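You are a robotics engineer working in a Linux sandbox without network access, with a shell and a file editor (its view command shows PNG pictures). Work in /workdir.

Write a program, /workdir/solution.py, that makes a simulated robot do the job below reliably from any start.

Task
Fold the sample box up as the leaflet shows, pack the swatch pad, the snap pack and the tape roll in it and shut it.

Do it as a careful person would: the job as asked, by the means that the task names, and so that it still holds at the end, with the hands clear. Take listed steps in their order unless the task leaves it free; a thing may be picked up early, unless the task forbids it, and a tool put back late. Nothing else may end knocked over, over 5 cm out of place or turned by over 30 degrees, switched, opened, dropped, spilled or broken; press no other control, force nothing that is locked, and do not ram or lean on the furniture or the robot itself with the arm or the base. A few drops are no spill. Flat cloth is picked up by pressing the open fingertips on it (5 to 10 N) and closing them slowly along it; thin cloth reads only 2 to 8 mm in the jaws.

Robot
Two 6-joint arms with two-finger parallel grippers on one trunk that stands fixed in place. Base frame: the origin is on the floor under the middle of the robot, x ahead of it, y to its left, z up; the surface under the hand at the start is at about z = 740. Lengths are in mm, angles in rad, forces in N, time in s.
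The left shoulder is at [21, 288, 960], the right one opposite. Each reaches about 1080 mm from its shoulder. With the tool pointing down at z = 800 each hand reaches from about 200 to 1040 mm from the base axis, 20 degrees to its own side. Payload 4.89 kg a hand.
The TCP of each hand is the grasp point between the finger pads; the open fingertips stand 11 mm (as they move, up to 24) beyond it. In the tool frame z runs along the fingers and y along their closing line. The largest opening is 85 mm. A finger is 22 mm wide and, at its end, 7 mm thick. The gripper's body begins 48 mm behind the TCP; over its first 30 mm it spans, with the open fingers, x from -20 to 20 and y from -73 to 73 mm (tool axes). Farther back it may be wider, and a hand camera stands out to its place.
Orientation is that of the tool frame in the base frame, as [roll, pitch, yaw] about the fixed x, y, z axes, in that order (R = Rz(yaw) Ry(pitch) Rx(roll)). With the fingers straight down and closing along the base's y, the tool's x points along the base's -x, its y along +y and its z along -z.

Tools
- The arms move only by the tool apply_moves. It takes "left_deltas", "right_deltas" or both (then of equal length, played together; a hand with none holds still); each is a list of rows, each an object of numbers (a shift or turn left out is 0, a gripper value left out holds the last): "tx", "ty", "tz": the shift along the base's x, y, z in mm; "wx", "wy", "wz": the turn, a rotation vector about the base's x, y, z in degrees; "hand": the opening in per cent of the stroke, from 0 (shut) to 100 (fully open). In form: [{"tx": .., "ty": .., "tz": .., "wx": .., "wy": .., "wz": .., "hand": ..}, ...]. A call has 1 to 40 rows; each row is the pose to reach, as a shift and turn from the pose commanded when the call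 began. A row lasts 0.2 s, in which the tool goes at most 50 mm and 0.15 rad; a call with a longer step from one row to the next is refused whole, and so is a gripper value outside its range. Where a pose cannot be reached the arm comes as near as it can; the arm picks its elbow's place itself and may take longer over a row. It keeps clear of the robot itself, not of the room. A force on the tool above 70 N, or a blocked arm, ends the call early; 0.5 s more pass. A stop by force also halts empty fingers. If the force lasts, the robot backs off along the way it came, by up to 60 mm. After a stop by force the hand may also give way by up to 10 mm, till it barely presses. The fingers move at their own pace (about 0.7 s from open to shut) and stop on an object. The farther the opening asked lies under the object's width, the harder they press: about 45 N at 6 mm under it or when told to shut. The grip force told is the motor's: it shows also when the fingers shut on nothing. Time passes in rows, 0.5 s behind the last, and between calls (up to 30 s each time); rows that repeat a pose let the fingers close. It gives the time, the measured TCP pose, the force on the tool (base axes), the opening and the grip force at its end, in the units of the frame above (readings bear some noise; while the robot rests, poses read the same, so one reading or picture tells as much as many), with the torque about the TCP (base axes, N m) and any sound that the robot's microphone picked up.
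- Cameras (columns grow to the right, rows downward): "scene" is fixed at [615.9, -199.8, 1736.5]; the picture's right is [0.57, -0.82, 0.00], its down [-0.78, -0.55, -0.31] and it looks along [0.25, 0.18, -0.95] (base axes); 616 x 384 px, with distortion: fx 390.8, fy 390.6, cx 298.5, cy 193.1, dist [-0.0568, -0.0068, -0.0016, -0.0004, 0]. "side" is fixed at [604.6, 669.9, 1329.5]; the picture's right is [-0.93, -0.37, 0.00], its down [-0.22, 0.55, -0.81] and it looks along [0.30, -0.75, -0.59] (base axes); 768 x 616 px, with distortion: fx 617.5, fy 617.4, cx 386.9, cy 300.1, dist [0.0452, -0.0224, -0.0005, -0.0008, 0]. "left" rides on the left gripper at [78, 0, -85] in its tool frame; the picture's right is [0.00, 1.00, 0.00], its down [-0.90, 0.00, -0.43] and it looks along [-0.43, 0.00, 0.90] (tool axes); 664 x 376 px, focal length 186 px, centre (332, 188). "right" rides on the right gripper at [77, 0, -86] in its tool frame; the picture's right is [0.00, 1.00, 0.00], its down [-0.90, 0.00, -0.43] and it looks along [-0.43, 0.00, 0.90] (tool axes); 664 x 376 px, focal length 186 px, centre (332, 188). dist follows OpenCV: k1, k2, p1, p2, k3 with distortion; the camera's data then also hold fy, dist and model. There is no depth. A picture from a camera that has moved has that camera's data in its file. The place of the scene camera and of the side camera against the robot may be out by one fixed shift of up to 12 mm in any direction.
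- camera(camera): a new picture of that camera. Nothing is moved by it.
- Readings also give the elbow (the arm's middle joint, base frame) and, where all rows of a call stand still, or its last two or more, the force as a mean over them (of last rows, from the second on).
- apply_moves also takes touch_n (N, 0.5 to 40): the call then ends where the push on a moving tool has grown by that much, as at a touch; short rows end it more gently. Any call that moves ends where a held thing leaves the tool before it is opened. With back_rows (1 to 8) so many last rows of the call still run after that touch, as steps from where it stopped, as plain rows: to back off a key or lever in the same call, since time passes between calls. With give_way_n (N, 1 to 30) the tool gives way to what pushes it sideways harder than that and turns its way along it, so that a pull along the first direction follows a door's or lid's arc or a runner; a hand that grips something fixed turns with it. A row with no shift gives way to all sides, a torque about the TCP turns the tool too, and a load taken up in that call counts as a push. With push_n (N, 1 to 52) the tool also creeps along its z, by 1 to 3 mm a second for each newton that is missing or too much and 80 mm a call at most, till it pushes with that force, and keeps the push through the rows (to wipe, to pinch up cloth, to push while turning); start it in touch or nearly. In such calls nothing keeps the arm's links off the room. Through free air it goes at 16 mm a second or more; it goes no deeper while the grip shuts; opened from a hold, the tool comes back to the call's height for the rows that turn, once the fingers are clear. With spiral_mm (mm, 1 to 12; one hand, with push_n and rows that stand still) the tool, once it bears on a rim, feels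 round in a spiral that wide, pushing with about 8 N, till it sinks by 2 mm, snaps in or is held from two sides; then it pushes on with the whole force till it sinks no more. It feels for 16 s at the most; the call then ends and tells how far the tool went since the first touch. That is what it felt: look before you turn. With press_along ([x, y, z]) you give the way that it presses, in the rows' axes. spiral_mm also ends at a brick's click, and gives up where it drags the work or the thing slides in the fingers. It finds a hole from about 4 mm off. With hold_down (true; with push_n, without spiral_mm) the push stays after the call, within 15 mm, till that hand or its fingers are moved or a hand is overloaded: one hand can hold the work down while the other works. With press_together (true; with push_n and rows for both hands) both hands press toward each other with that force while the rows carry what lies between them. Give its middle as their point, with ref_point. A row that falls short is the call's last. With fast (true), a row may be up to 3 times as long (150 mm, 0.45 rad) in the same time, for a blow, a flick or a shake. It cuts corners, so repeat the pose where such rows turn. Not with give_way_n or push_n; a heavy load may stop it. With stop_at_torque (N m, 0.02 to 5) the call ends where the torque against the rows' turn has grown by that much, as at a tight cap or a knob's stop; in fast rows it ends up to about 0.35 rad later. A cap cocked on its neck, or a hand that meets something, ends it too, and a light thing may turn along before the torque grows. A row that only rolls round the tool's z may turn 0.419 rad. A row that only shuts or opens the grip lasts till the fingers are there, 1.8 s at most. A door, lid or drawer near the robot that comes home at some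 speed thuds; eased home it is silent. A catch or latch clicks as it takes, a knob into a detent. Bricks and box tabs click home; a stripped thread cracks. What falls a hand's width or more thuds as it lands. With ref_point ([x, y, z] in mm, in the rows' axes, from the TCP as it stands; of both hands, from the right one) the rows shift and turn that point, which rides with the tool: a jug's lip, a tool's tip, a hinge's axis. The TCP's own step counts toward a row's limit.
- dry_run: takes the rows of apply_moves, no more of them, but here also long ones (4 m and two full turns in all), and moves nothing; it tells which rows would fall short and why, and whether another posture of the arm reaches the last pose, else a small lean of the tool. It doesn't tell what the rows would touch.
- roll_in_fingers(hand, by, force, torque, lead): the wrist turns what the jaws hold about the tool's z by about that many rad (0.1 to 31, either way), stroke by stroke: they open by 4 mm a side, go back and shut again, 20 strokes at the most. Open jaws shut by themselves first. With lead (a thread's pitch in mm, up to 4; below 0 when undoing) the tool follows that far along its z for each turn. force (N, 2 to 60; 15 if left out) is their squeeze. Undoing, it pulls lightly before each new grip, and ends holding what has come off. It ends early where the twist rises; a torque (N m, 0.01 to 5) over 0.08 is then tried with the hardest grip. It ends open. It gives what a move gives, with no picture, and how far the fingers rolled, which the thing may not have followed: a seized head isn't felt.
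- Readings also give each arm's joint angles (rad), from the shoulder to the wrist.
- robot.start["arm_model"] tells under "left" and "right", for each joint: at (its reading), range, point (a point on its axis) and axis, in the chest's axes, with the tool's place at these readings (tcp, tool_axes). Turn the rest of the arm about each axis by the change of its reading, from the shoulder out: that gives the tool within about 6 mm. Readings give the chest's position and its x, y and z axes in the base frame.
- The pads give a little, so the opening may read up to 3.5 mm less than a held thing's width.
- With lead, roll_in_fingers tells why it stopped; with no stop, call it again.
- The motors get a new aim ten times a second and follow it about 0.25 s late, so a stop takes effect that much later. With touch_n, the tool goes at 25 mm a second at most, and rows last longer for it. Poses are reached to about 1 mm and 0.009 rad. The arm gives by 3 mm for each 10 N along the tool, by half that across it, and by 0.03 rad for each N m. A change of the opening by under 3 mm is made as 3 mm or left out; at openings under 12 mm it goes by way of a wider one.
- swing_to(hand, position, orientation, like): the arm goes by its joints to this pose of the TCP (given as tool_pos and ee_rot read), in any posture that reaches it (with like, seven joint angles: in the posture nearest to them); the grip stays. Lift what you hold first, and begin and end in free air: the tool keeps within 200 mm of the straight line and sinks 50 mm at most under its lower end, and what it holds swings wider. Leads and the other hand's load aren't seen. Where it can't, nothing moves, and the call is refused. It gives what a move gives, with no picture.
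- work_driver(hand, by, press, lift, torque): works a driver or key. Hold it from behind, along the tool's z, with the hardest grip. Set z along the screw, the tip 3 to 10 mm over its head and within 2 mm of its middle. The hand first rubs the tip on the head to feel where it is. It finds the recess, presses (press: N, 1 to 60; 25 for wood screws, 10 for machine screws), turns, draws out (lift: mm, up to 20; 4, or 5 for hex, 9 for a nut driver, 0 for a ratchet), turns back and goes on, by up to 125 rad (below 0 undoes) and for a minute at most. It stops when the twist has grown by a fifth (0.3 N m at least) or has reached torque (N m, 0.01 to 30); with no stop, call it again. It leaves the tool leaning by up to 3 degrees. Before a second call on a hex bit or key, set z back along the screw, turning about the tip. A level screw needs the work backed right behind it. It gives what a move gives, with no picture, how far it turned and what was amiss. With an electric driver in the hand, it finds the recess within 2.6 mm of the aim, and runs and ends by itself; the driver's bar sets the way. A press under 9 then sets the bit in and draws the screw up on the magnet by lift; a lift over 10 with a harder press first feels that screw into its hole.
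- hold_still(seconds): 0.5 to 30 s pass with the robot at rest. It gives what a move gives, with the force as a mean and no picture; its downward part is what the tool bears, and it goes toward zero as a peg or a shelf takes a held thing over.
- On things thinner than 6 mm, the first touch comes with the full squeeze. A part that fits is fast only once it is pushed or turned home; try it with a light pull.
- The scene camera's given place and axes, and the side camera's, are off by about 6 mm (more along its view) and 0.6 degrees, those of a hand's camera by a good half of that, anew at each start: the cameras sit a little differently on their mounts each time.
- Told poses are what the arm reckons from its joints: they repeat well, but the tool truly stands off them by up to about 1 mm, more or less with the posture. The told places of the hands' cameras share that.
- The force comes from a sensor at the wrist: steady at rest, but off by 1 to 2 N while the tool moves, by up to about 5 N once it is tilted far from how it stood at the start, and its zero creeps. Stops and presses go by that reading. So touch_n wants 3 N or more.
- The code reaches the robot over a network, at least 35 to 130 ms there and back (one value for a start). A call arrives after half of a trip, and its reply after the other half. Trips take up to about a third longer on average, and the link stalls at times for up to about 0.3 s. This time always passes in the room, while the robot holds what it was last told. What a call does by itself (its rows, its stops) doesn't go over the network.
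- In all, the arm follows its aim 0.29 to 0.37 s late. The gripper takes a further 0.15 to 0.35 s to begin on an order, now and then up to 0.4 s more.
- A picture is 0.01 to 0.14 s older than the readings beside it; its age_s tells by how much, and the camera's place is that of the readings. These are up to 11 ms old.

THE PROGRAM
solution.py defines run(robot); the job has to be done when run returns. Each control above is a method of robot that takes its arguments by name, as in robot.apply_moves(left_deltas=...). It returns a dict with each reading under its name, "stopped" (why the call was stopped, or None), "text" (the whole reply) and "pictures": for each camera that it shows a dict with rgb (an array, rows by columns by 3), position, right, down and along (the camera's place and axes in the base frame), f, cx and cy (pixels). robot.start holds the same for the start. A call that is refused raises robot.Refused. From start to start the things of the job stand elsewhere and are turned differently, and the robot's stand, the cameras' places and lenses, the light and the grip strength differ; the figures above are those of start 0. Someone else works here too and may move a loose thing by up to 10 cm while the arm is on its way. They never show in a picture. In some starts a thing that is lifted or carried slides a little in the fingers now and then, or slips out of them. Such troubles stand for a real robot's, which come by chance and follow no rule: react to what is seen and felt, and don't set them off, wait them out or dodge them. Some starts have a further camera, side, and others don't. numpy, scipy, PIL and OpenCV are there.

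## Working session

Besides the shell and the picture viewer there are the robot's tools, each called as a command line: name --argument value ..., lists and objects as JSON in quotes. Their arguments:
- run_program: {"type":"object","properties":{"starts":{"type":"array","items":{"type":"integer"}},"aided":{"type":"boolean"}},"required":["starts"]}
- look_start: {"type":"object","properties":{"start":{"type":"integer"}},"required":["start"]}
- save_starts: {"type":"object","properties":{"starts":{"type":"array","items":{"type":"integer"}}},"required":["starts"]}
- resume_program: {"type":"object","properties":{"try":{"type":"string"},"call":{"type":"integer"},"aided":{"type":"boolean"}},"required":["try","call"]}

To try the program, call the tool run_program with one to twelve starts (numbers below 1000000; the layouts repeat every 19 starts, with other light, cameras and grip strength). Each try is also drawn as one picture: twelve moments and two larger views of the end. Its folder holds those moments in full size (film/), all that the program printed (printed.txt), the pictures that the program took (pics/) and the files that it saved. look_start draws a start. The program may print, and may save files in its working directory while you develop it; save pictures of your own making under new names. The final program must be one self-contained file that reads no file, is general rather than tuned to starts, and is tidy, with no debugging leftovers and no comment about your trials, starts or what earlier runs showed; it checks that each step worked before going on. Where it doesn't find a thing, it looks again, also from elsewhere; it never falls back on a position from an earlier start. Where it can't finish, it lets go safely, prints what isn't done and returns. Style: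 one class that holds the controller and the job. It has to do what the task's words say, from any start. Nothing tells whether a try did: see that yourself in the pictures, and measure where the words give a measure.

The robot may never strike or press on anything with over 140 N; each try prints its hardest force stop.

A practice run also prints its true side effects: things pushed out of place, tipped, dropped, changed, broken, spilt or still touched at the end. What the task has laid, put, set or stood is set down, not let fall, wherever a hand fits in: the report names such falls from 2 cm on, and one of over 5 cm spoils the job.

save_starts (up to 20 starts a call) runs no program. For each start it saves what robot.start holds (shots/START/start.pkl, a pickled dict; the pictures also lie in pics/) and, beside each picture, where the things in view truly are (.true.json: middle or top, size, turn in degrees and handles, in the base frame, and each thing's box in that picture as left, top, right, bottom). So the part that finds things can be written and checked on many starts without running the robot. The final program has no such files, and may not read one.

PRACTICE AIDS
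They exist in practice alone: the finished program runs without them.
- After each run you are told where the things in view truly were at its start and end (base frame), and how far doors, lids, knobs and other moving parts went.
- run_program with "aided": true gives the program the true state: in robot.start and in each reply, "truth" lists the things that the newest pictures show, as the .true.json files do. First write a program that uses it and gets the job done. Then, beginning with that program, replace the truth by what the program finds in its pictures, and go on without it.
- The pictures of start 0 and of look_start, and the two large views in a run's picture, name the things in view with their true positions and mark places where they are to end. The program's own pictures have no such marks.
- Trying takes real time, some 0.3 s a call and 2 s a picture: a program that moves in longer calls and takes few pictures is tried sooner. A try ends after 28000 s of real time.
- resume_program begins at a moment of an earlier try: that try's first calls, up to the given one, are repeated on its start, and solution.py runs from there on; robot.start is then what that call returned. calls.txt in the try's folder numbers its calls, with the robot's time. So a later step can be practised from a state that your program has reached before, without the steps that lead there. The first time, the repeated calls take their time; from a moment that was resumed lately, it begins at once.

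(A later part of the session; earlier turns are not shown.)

View /workdir/v/scene6.png

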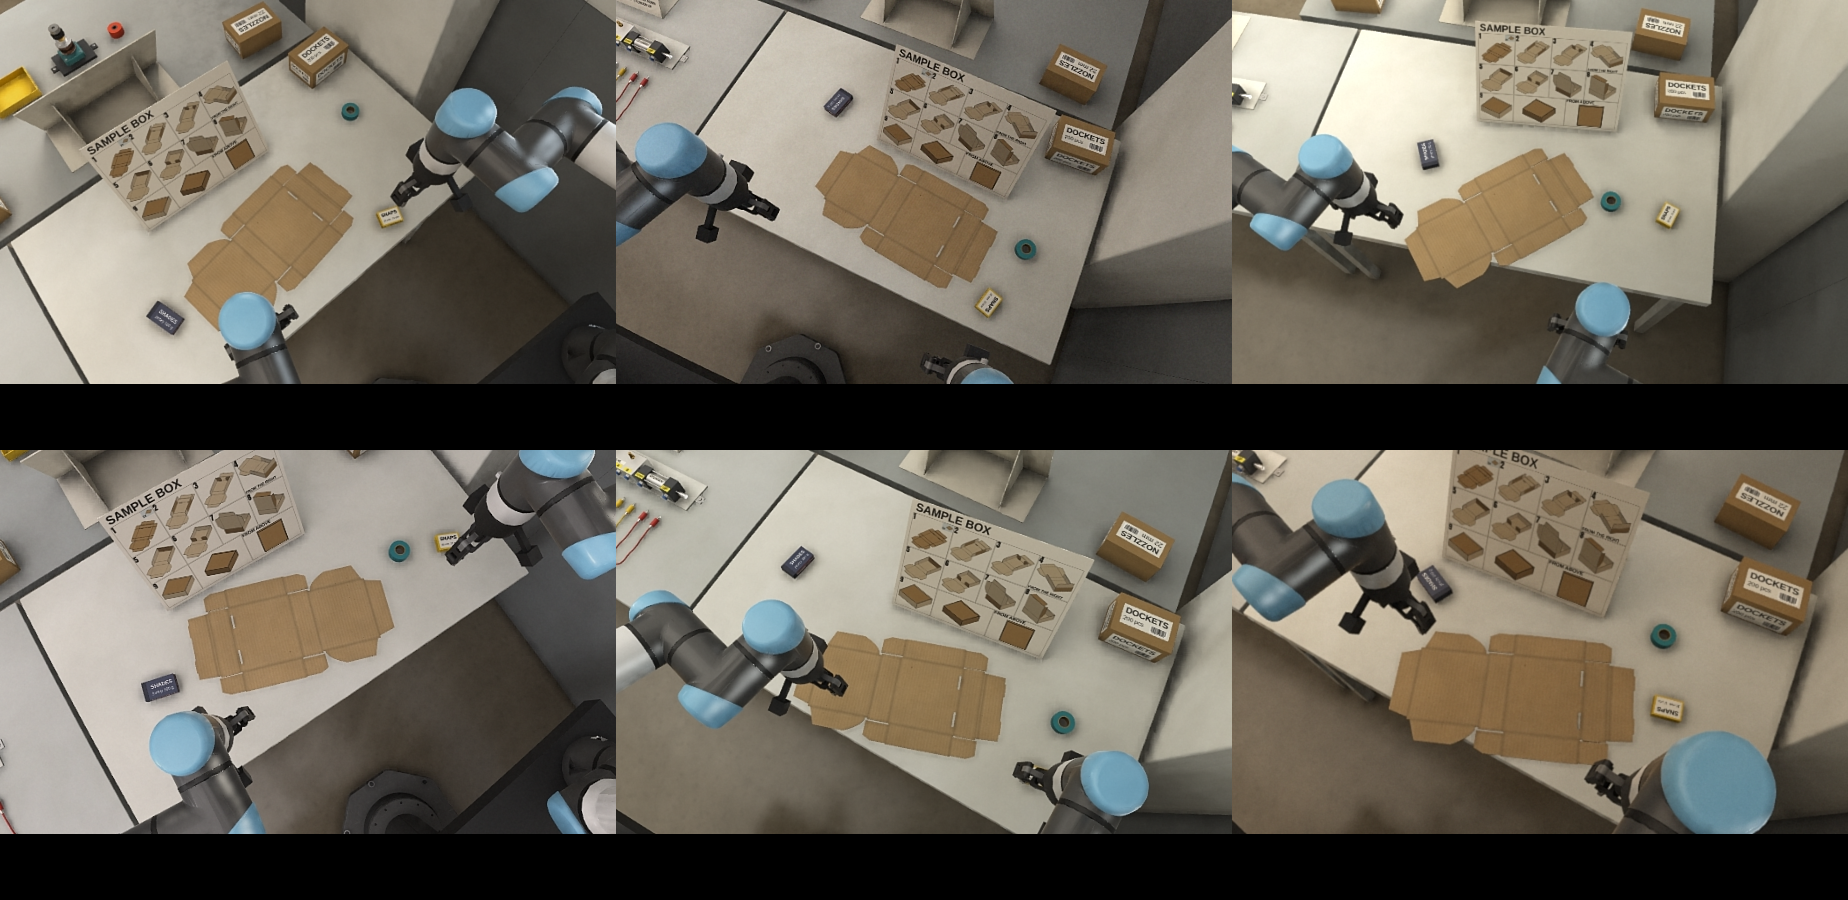

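View /workdir/v/scene12.png

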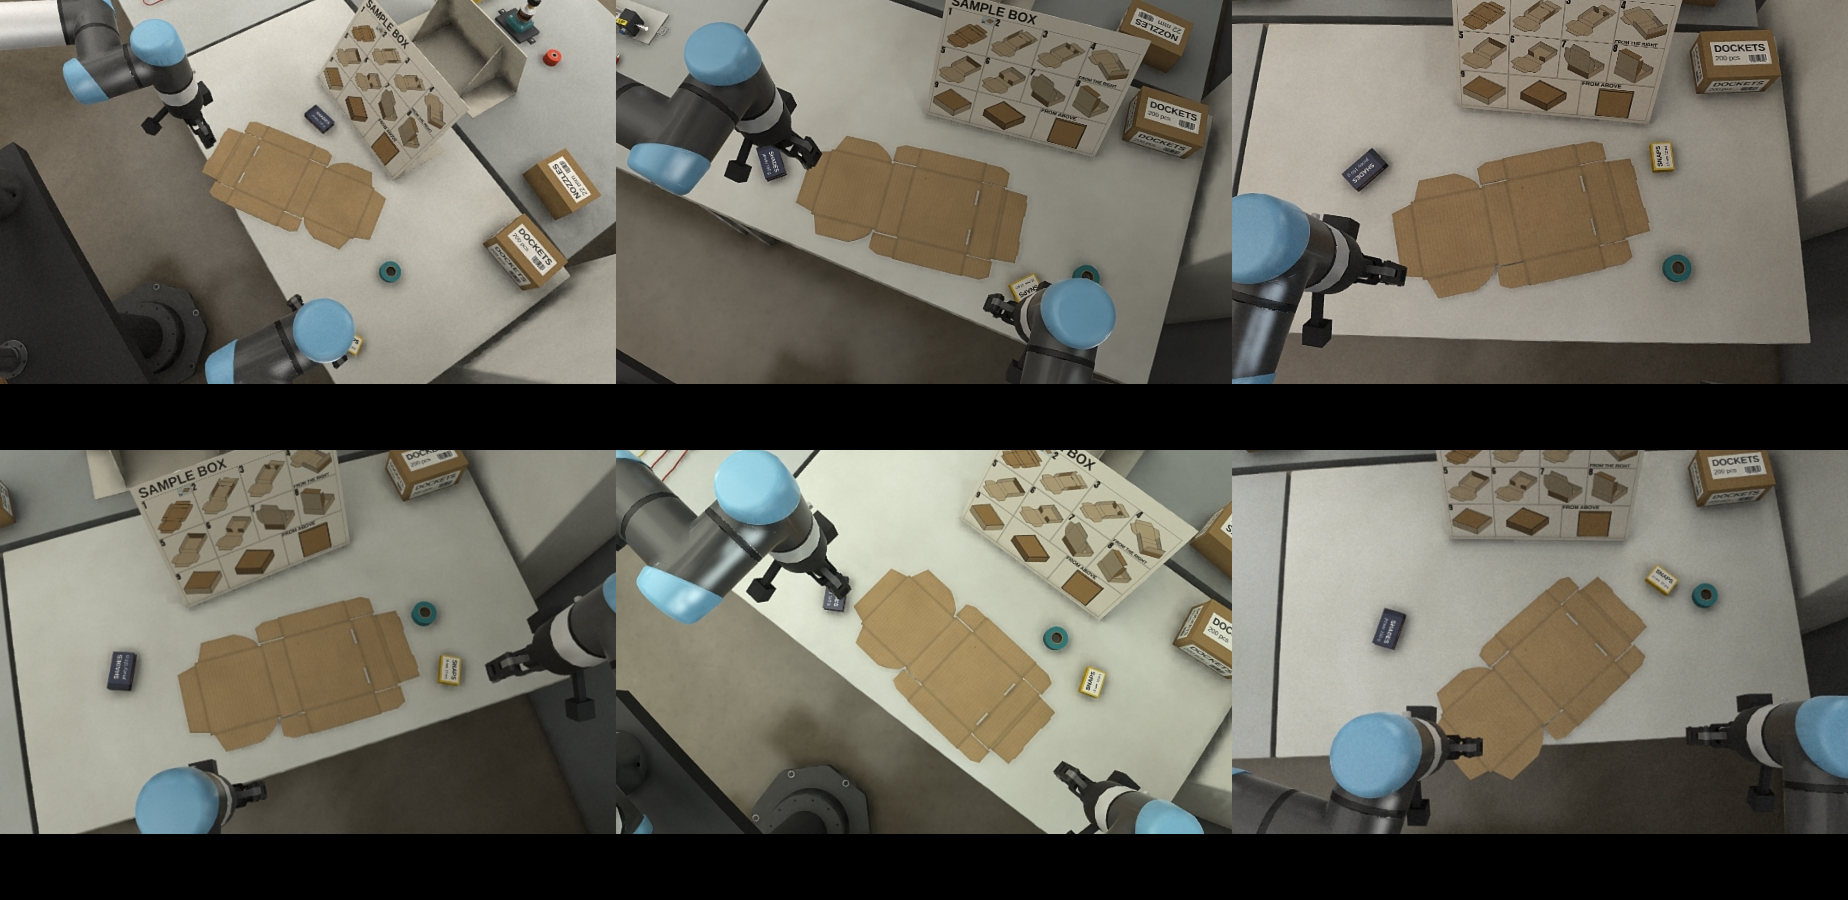

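```bash
cd /workdir; cat > solution.py <<'EOF'
import numpy as np, os
from scipy.spatial.transform import Rotation as Rot

def run(robot):
    st = robot.start
    print(os.getcwd(), os.listdir('.'))
    cmd = {h: (np.array(st[h+'_tool_pos'], float), Rot.from_euler('xyz', st[h+'_ee_rot'])) for h in ('left','right')}
    def go(h, p, R, hand=None):
        p0, R0 = cmd[h]
        d = np.array(p, float)-p0; w = (R*R0.inv()).as_rotvec()
        n = int(max(np.linalg.norm(d)/40, np.linalg.norm(w)/0.12))+1
        rows = []
        for i in range(1, n+1):
            s = i/n
            r = dict(zip(('tx','ty','tz'), map(float,d*s))); r.update(zip(('wx','wy','wz'), map(float,np.degrees(w*s))))
            if hand is not None: r['hand'] = hand
            rows.append(r)
        o = robot.apply_moves(**{h+'_deltas': rows})
        cmd[h] = (np.array(p, float), R)
        print(o['text']); print(o.keys(), o['pictures'].keys())
        return o
    down = Rot.from_euler('xyz', [np.pi, 0, np.pi])
    go('left', [550, 400, 1000], down)
    # leaflet
    go('right', [930, -130, 960], Rot.from_euler('y', -30, degrees=True)*down)
    robot.camera(camera='right')
    go('right', [1000, -130, 930], Rot.from_euler('y', -30, degrees=True)*down)
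    robot.camera(camera='right')
    go('right', [850, -130, 930], down)
    Z = Rot.from_euler('z', 18, degrees=True)
    for p in ([880,-130,830],[850,-30,830],[800,150,830]):
        go('right', p, Z*Rot.from_euler('y', 25, degrees=True)*down)
        robot.camera(camera='right')
    robot.camera(camera='side')
    print(robot.dry_run(right_deltas=[{'tx':400}]))
EOF
```

```text
(no output)
```

run_program --starts '[0]' --aided true

```text
start 0: the program ran to its end; ended at 13 s after 14 calls; force stops 0; side effects: none; picture: runs/002_start0/film.png
truly, at the start (base frame, mm): sample box middle [781.0, -58.0, 741.0], turned 18.0 degrees; swatch pad middle [1035.0, 188.0, 749.0], turned -120.0 degrees; sample box inside top [780.0, -56.0, 743.0], turned 18.0 degrees; snap pack middle [742.0, -346.0, 749.0], turned -94.0 degrees; tape roll middle [896.0, -335.0, 750.0], turned -147.0 degrees; sample box left lid wing middle [619.0, 113.0, 741.0], turned to 0.0 degrees (shut 90.0, open 0.0); sample box left back ear middle [641.0, 9.0, 741.0], turned to 0.0 degrees (shut 90.0, open 0.0); sample box lid flap middle [686.0, 234.0, 741.0], turned to 0.0 degrees (shut 90.0, open 0.0); sample box lid middle [716.0, 141.0, 741.0], turned to 0.0 degrees (shut 90.0, open 0.0); sample box left front ear middle [707.0, -194.0, 741.0], turned to -0.0 degrees (shut 90.0, open 0.0); sample box back wall middle [748.0, 44.0, 741.0], turned to -0.0 degrees (shut 90.0, open 0.0); sample box left side middle [674.0, -92.0, 741.0], turned to 0.0 degrees (shut 90.0, open 0.0); sample box inner wall middle [831.0, -214.0, 741.0], turned to -0.0 degrees (shut 90.0, open 0.0); sample box right lid wing middle [812.0, 176.0, 741.0], turned to 0.0 degrees (shut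 90.0, open 0.0); sample box wall top middle [823.0, -187.0, 741.0], turned to -0.0 degrees (shut 90.0, open 0.0); sample box front wall middle [814.0, -160.0, 741.0], turned to -0.0 degrees (shut 90.0, open 0.0)
truly, at the end (base frame, mm): sample box middle [781.0, -58.0, 741.0], turned 18.0 degrees; swatch pad middle [1035.0, 188.0, 749.0], turned -120.0 degrees; sample box inside top [780.0, -56.0, 743.0], turned 18.0 degrees; snap pack middle [742.0, -346.0, 749.0], turned -94.0 degrees; tape roll middle [896.0, -335.0, 750.0], turned -147.0 degrees; sample box right side middle [887.0, -23.0, 741.0], turned to 0.0 degrees (shut 90.0, open 0.0); sample box front wall middle [814.0, -160.0, 741.0], turned to -0.0 degrees (shut 90.0, open 0.0); sample box right front ear middle [920.0, -126.0, 741.0], turned to -0.0 degrees (shut 90.0, open 0.0); sample box wall top middle [823.0, -187.0, 741.0], turned to -0.0 degrees (shut 90.0, open 0.0); sample box back wall middle [748.0, 44.0, 741.0], turned to -0.0 degrees (shut 90.0, open 0.0); sample box right back ear middle [854.0, 78.0, 741.0], turned to 0.0 degrees (shut 90.0, open 0.0); sample box inner wall middle [831.0, -214.0, 741.0], turned to -0.0 degrees (shut 90.0, open 0.0); sample box left side middle [674.0, -92.0, 741.0], turned to 0.0 degrees (shut 90.0, open 0.0); sample box left front ear middle [707.0, -194.0, 741.0], turned to -0.0 degrees (shut 90.0, open 0.0); sample box left back ear middle [641.0, 9.0, 741.0], turned to 0.0 degrees (shut 90.0, open 0.0); sample box lid middle [716.0, 141.0, 741.0], turned to 0.0 degrees (shut 90.0, open 0.0)
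truly, parts that move: sample box left lid wing turns from 90 (shut) to 0 (open) degrees: 0 at the start, 0 to 0 on the way, 0 at the end; sample box left back ear turns from 90 (shut) to 0 (open) degrees: 0 at the start, 0 to 0 on the way, 0 at the end; sample box lid flap turns from 90 (shut) to 0 (open) degrees: 0 at the start, 0 to 0 on the way, 0 at the end; sample box lid turns from 90 (shut) to 0 (open) degrees: 0 at the start, 0 to 0 on the way, 0 at the end; sample box left front ear turns from 90 (shut) to 0 (open) degrees: -0 at the start, -0 to -0 on the way, -0 at the end; sample box back wall turns from 90 (shut) to 0 (open) degrees: -0 at the start, -0 to -0 on the way, -0 at the end; sample box left side turns from 90 (shut) to 0 (open) degrees: 0 at the start, 0 to 0 on the way, 0 at the end; sample box inner wall turns from 90 (shut) to 0 (open) degrees: -0 at the start, -0 to -0 on the way, -0 at the end
ck', 'centre': [742.0, -346.0, 749.0], 'size': [62.0, 44.0, 19.0], 'yaw': -94.0, 'tilt': 0, 'foot_top_z': [740.0, 759.0]}, {'name': 'tape roll', 'centre': [896.0, -335.0, 750.0], 'size': [54.0, 51.0, 20.0], 'yaw': -147.0, 'tilt': 0, 'foot_top_z': [740.0, 760.0]}, {'name': 'sample box right side', 'centre': [887.0, -23.0, 741.0], 'moves': 'turns', 'axis': [0.31, -0.95, 0.0], 'pivot': [863.0, -31.0, 741.0], 'now': 0.0, 'shut_open': [90.0, 0.0]}, {'name': 'sample box front wall', 'centre': [814.0, -160.0, 741.0], 'moves': 'turns', 'axis': [-0.95, -0.31, 0.0], 'pivot': [806.0, -135.0, 741.0], 'now': -0.0, 'shut_open': [90.0, 0.0]}, {'name': 'sample box right front ear', 'centre': [920.0, -126.0, 741.0], 'handles': [[923.0, -148.0, 741.0]], 'moves': 'turns', 'axis': [-0.95, -0.31, 0.0], 'pivot': [912.0, -97.0, 741.0], 'now': -0.0, 'shut_open': [90.0, 0.0]},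 {'name': 'sample box wall top', 'centre': [823.0, -187.0, 741.0], 'moves': 'turns', 'axis': [-0.95, -0.31, 0.0], 'pivot': [821.0, -184.0, 741.0], 'now': -0.0, 'shut_open': [90.0, 0.0]}, {'name': 'sample box back wall', 'centre': [748.0, 44.0, 741.0], 'moves': 'turns', 'axis': [0.95, 0.31, 0.0], 'pivot': [756.0, 20.0, 741.0], 'now': -0.0, 'shut_open': [90.0, 0.0]}, {'name': 'sample box right back ear', 'centre': [854.0, 78.0, 741.0], 'handles': [[844.0, 98.0, 741.0]], 'moves': 'turns', 'axis': [0.95, 0.31, 0.0], 'pivot': [864.0, 51.0, 741.0], 'now': 0.0, 'shut_open': [90.0, 0.0]}, {'name': 'sample box inner wall', 'centre': [831.0, -214.0, 741.0], 'handles': [[837.0, -231.0, 741.0]], 'moves': 'turns', 'axis': [-0.95, -0.31, 0.0], 'pivot': [824.0, -190.0, 741.0], 'now': -0.0, 'shut_open': [90.0, 0.0]}, {'name': 'sample box left side', 'centre': [674.0, -92.0, 741.0], 'moves': 'turns', 'axis': [-0.31, 0.95, 0.0], 'pivot': [698.0, -84.0, 741.0], 'now': 0.0, 'shut_open': [90.0, 0.0]}, {'name': 'sample box left front ear', 'centre': [707.0, -194.0, 741.0], 'handles': [[724.0, -213.0, 741.0]], 'moves': 'turns', 'axis': [-0.95, -0.31, 0.0], 'pivot': [697.0, -167.0, 741.0], 'now': -0.0, 'shut_open': [90.0, 0.0]}, {'name': 'sample box left back ear', 'centre': [641.0, 9.0, 741.0], 'handles': [[644.0, 33.0, 741.0]], 'moves': 'turns', 'axis': [0.95, 0.31, 0.0], 'pivot': [649.0, -18.0, 741.0], 'now': 0.0, 'shut_open': [90.0, 0.0]}, {'name': 'sample box lid', 'centre': [716.0, 141.0, 741.0], 'moves': 'turns', 'axis': [0.95, 0.31, 0.0], 'pivot': [740.0, 68.0, 741.0], 'now': 0.0, 'shut_open': [90.0, 0.0]}], 'pictures': {}}
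```

```bash
cd /workdir; ls runs/002_start0 runs/002_start0/*/; cut -c1-400 runs/002_start0/printed.txt | head -40; tail -1 runs/002_start0/printed.txt | cut -c1-700; cut -c1-200 runs/002_start0/calls.txt
```

```text
runs/002_start0:
calls.txt
film
film.png
pics
printed.txt
solution.py

runs/002_start0/film/:
00_0s.png
01_0s.png
02_6s.png
03_6s.png
04_6s.png
05_6s.png
06_12s.png
07_12s.png
08_12s.png
09_12s.png
10_13s.png
11_13s.png

runs/002_start0/pics/:
000_left.json
000_left.png
000_right.json
000_right.png
000_scene.json
000_scene.png
000_side.json
000_side.png
004_right.json
004_right.png
006_right.json
006_right.png
009_right.json
009_right.png
012_right.json
012_right.png
014_right.json
014_right.png
015_side.json
015_side.png
/workdir/runs/002_start0 ['.link', 'solution.py', 'printed.txt', 'pics']
time_s: 2.9
left_tool_pos: [550.1, 399.8, 1000.0]
left_ee_rot: [-3.141, 0.0, 3.141]
left_wrist_force: [0.1, 0.0, 0.0]
left_torque: [0.0, 0.01, 0.0]
left_finger_gap: 85.2
left_grip_force: 0.0
left_joint angles: [-0.236, 0.016, 0.0, 1.929, 1.944, 1.569, -0.236]
left_elbow: [68.0, 414.8, 1385.0]
right_tool_pos: [615.2, -379.7, 975.0]
right_ee_rot: [3.142, 0.0, 3.141]
right_wrist_force: [0.9, -1.5, -0.3]
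right_torque: [0.2, 0.14, -0.01]
right_finger_gap: 85.2
right_grip_force: 0.0
right_joint angles: [-0.171, 0.195, 0.0, 1.796, 1.991, 1.571, -0.171]
right_elbow: [142.0, -427.1, 1377.0]
left joints allow a turn about the tool's z of: [2.793, -3.142]
chest position: [0.0, 0.0, 960.0]
chest axes: [[1.0, 0.0, 0.0], [0.0, 1.0, 0.0], [0.0, 0.0, 1.0]]
dict_keys(['stopped', 'text', 'time_s', 'left_tool_pos', 'left_ee_rot', 'left_wrist_force', 'left_torque', 'left_finger_gap', 'left_grip_force', 'left_joint angles', 'left_elbow', 'right_tool_pos', 'right_ee_rot', 'right_wrist_force', 'right_torque', 'right_finger_gap', 'right_grip_force', 'right_joint angles', 'right_elbow', "left joints allow a turn about the tool's z of", 'chest position', 'che
time_s: 5.8
left_tool_pos: [550.1, 399.5, 1000.1]
left_ee_rot: [-3.141, 0.0, 3.141]
left_wrist_force: [0.3, -0.1, 0.1]
left_torque: [0.02, 0.03, 0.0]
left_finger_gap: 85.2
left_grip_force: 0.1
left_joint angles: [-0.236, 0.016, 0.0, 1.929, 1.944, 1.571, -0.234]
left_elbow: [68.0, 414.8, 1385.0]
right_tool_pos: [929.5, -129.3, 959.7]
right_ee_rot: [3.14, 0.522, 3.14]
right_wrist_force: [-0.6, -1.4, -1.6]
right_torque: [0.19, -0.2, 0.08]
right_finger_gap: 85.2
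right_grip_force: 0.0
right_joint angles: [0.202, 0.883, 0.0, 0.97, 2.365, 1.67, 0.178]
right_elbow: [379.8, -347.0, 1230.0]
right joints allow a turn about the tool's z of: [2.793, -3.142]
{'stopped': None, 'text': 'right hand would fall short: row 1 (row 1: joint 3 at its end (1 is at the shoulder); short by 399.0 mm and 0.0 rad; no clear posture reaches the last pose from here)', 'right hand would fall short': 'row 1 (row 1: joint 3 at its end (1 is at the shoulder); short by 399.0 mm and 0.0 rad; no clear posture reaches the last pose from here)', 'truth': [{'name': 'sample box', 'centre': [781.0, -58.0, 741.0], 'size': [173.0, 163.0, 3.0], 'yaw': 18.0, 'tilt': 0, 'foot_top_z': [740.0, 743.0]}, {'name': 'swatch pad', 'centre': [1035.0, 188.0, 749.0], 'size': [84.0, 48.0, 19.0], 'yaw': -120.0, 'tilt': 0, 'foot_top_z': [740.0, 759.0]}, {'name': 'sample box inside', 'top': [78
1 2.9 s apply_moves
2 5.8 s apply_moves
3 6.0 s camera
4 7.2 s apply_moves
5 7.3 s camera
6 9.0 s apply_moves
7 10.4 s apply_moves
8 10.5 s camera
9 11.8 s apply_moves
10 11.9 s camera
11 13.0 s apply_moves
12 13.1 s camera
13 13.2 s camera
14 13.3 s dry_run
```

View /workdir/runs/002_start0/film.png

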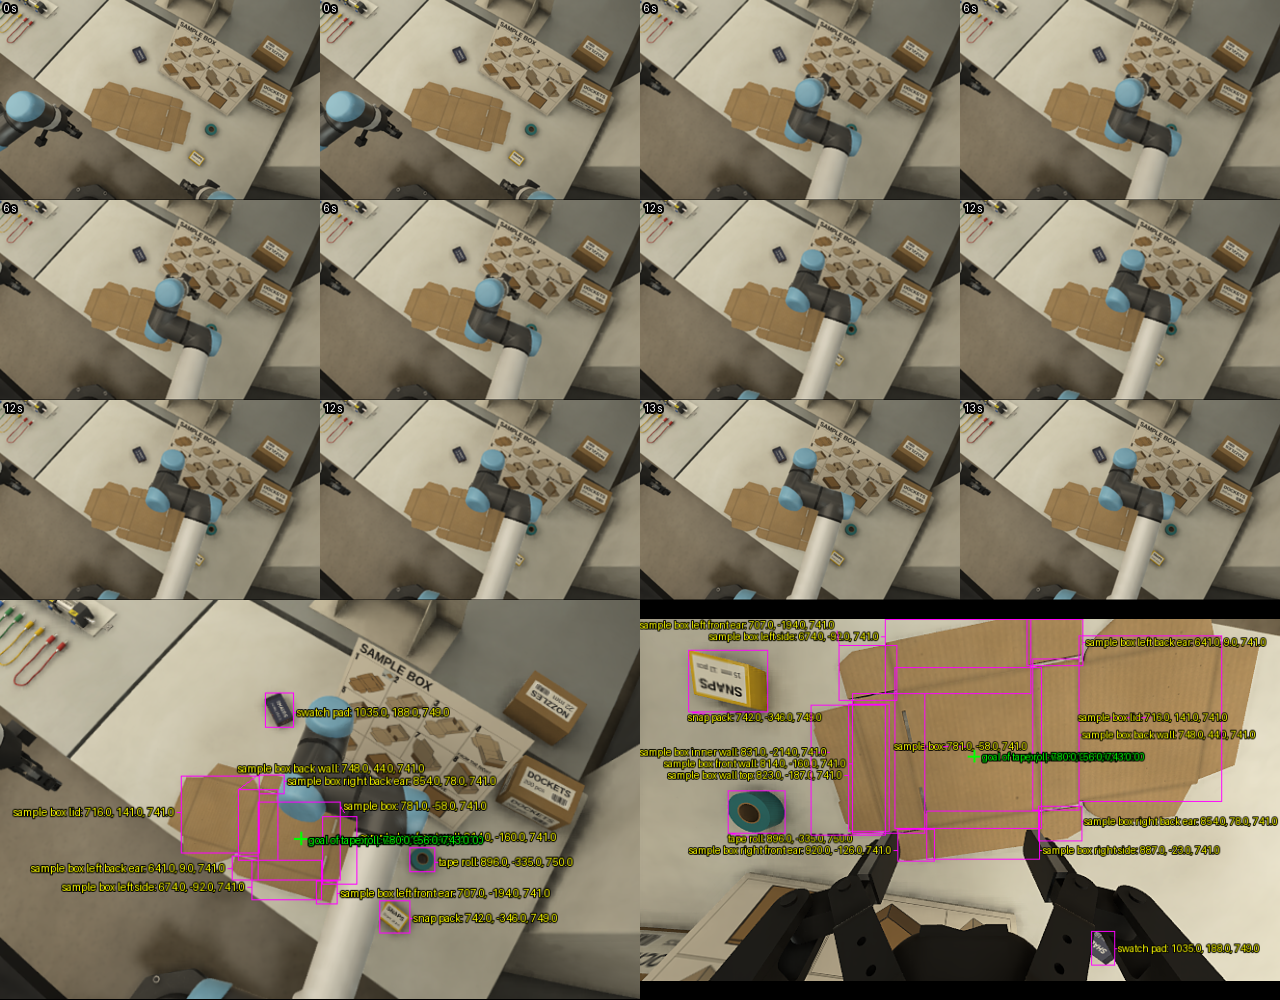

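```bash
cd /workdir; python3 -c "
from PIL import Image
d='runs/002_start0/pics/'
W=Image.new('RGB',(1992,1128))
for j,n in enumerate(['004_right','006_right','009_right','012_right']):
    im=Image.open(d+n+'.png').resize((996,564),Image.LANCZOS)
    W.paste(im,((j%2)*996,(j//2)*564))
W.save('v/a.png')
"; grep -n "right_tool_pos" runs/002_start0/printed.txt | cut -c1-100; ls -la runs/002_start0/.link; python3 -c "
from PIL import Image; print(Image.open('/workdir/runs/002_start0/film/00_0s.png').size)"
```

```text
11:right_tool_pos: [615.2, -379.7, 975.0]
22:dict_keys(['stopped', 'text', 'time_s', 'left_tool_pos', 'left_ee_rot', 'left_wrist_force', 'left
32:right_tool_pos: [929.5, -129.3, 959.7]
43:dict_keys(['stopped', 'text', 'time_s', 'left_tool_pos', 'left_ee_rot', 'left_wrist_force', 'left
53:right_tool_pos: [999.0, -130.4, 929.7]
64:dict_keys(['stopped', 'text', 'time_s', 'left_tool_pos', 'left_ee_rot', 'left_wrist_force', 'left
74:right_tool_pos: [850.1, -129.5, 930.0]
85:dict_keys(['stopped', 'text', 'time_s', 'left_tool_pos', 'left_ee_rot', 'left_wrist_force', 'left
95:right_tool_pos: [863.3, -130.6, 879.2]
107:dict_keys(['stopped', 'text', 'time_s', 'left_tool_pos', 'left_ee_rot', 'left_wrist_force', 'lef
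117:right_tool_pos: [848.6, -86.5, 879.6]
129:dict_keys(['stopped', 'text', 'time_s', 'left_tool_pos', 'left_ee_rot', 'left_wrist_force', 'lef
139:right_tool_pos: [839.9, -63.0, 879.0]
151:dict_keys(['stopped', 'text', 'time_s', 'left_tool_pos', 'left_ee_rot', 'left_wrist_force', 'lef
(640, 400)ls: cannot access 'runs/002_start0/.link': No such file or directory
```

View /workdir/v/a.png

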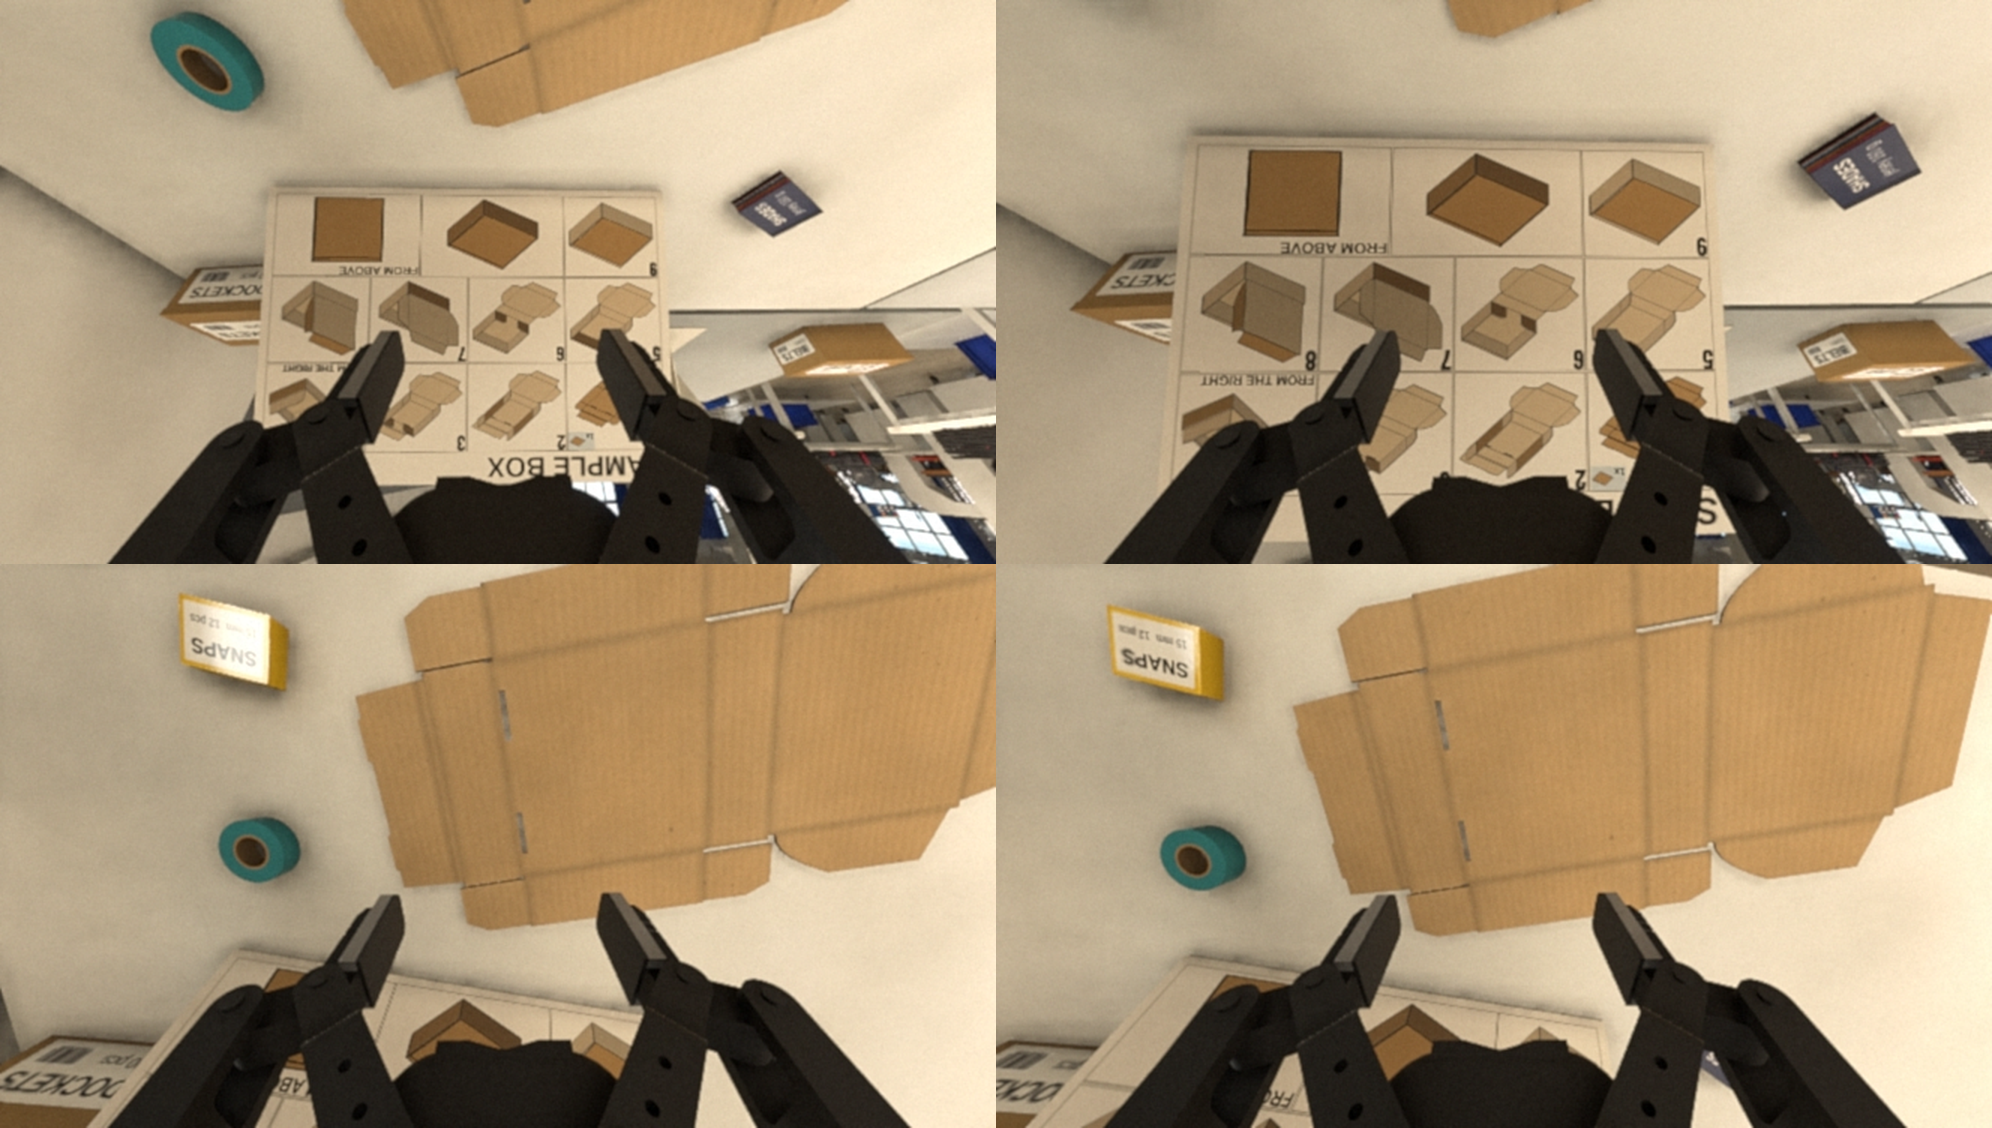

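```bash
cd /workdir; cat > vt.py <<'EOF'
import numpy as np, cv2, json
from PIL import Image
def load(p):
    c=json.load(open(p+'.json')); c={k:(np.array(v) if isinstance(v,list) else v) for k,v in c.items()}
    c['rgb']=np.array(Image.open(p+'.png').convert('RGB')); return c
def proj(c,P):
    d=np.asarray(P,float)-c['position']; z=d@c['along']; x=d@c['right']/z; y=d@c['down']/z
    if 'dist' in c:
        k1,k2,p1,p2,k3=c['dist']; r2=x*x+y*y; g=1+k1*r2+k2*r2*r2+k3*r2**3
        x,y=x*g+2*p1*x*y+p2*(r2+2*x*x), y*g+p1*(r2+2*y*y)+2*p2*x*y
    return np.stack([c['cx']+c['f']*x,c['cy']+c.get('fy',c['f'])*y],-1)
def rect(c,o,yaw,xr,yr,s=3,z=743):
    a=np.radians(yaw); ex=np.array([np.cos(a),np.sin(a),0]); ey=np.array([-np.sin(a),np.cos(a),0])
    X,Y=np.meshgrid(np.arange(xr[0],xr[1],1/s),np.arange(yr[0],yr[1],1/s),indexing='ij')
    P=np.array([o[0],o[1],z])+X[...,None]*ex+Y[...,None]*ey
    uv=proj(c,P).astype(np.float32)
    return cv2.remap(c['rgb'],uv[...,0],uv[...,1],cv2.INTER_CUBIC)
EOF
python3 -c "
from vt import *
c=load('runs/002_start0/pics/012_right')
im=rect(c,(781,-58),18,(-160,160),(-210,350),3).copy()
for x in range(-160,160,20):
    cv2.putText(im,str(x),(0,(x+160)*3+4),0,0.4,(0,0,255)); cv2.line(im,(30,(x+160)*3),(45,(x+160)*3),(0,0,255))
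for y in range(-200,350,20):
    cv2.putText(im,str(y),((y+210)*3-10,12),0,0.4,(0,0,255)); cv2.line(im,((y+210)*3,15),((y+210)*3,30),(0,0,255))
Image.fromarray(im).save('v/a.png')
Image.open('runs/002_start0/pics/006_right.png').crop((110,85,490,330)).rotate(180).resize((1520,980),Image.LANCZOS).save('v/b.png')
"; sed -n 95,107p runs/002_start0/printed.txt | cut -c1-300
```

```text
right_tool_pos: [863.3, -130.6, 879.2]
right_ee_rot: [-3.126, -0.215, -2.983]
right_wrist_force: [0.4, -1.2, -0.1]
right_torque: [0.14, 0.09, -0.02]
right_finger_gap: 85.2
right_grip_force: 0.1
right_joint angles: [0.19, 1.342, 0.0, 0.021, 1.148, 1.58, 0.031]
right_elbow: [465.1, -335.0, 1056.1]
right hand out of reach, approached as far as the arm can: row 3 (row 3: joint 3 at its end (1 is at the shoulder); short by 11.0 mm and 0.052 rad)
right joints allow a turn about the tool's z of: [2.967, -2.967]
chest position: [-0.1, 0.0, 960.0]
chest axes: [[1.0, 0.0, 0.0002], [0.0, 1.0, 0.0001], [-0.0002, -0.0001, 1.0]]
dict_keys(['stopped', 'text', 'time_s', 'left_tool_pos', 'left_ee_rot', 'left_wrist_force', 'left_torque', 'left_finger_gap', 'left_grip_force', 'left_joint angles', 'left_elbow', 'right_tool_pos', 'right_ee_rot', 'right_wrist_force', 'right_torque', 'right_finger_gap', 'right_grip_force', 'right_jo
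```

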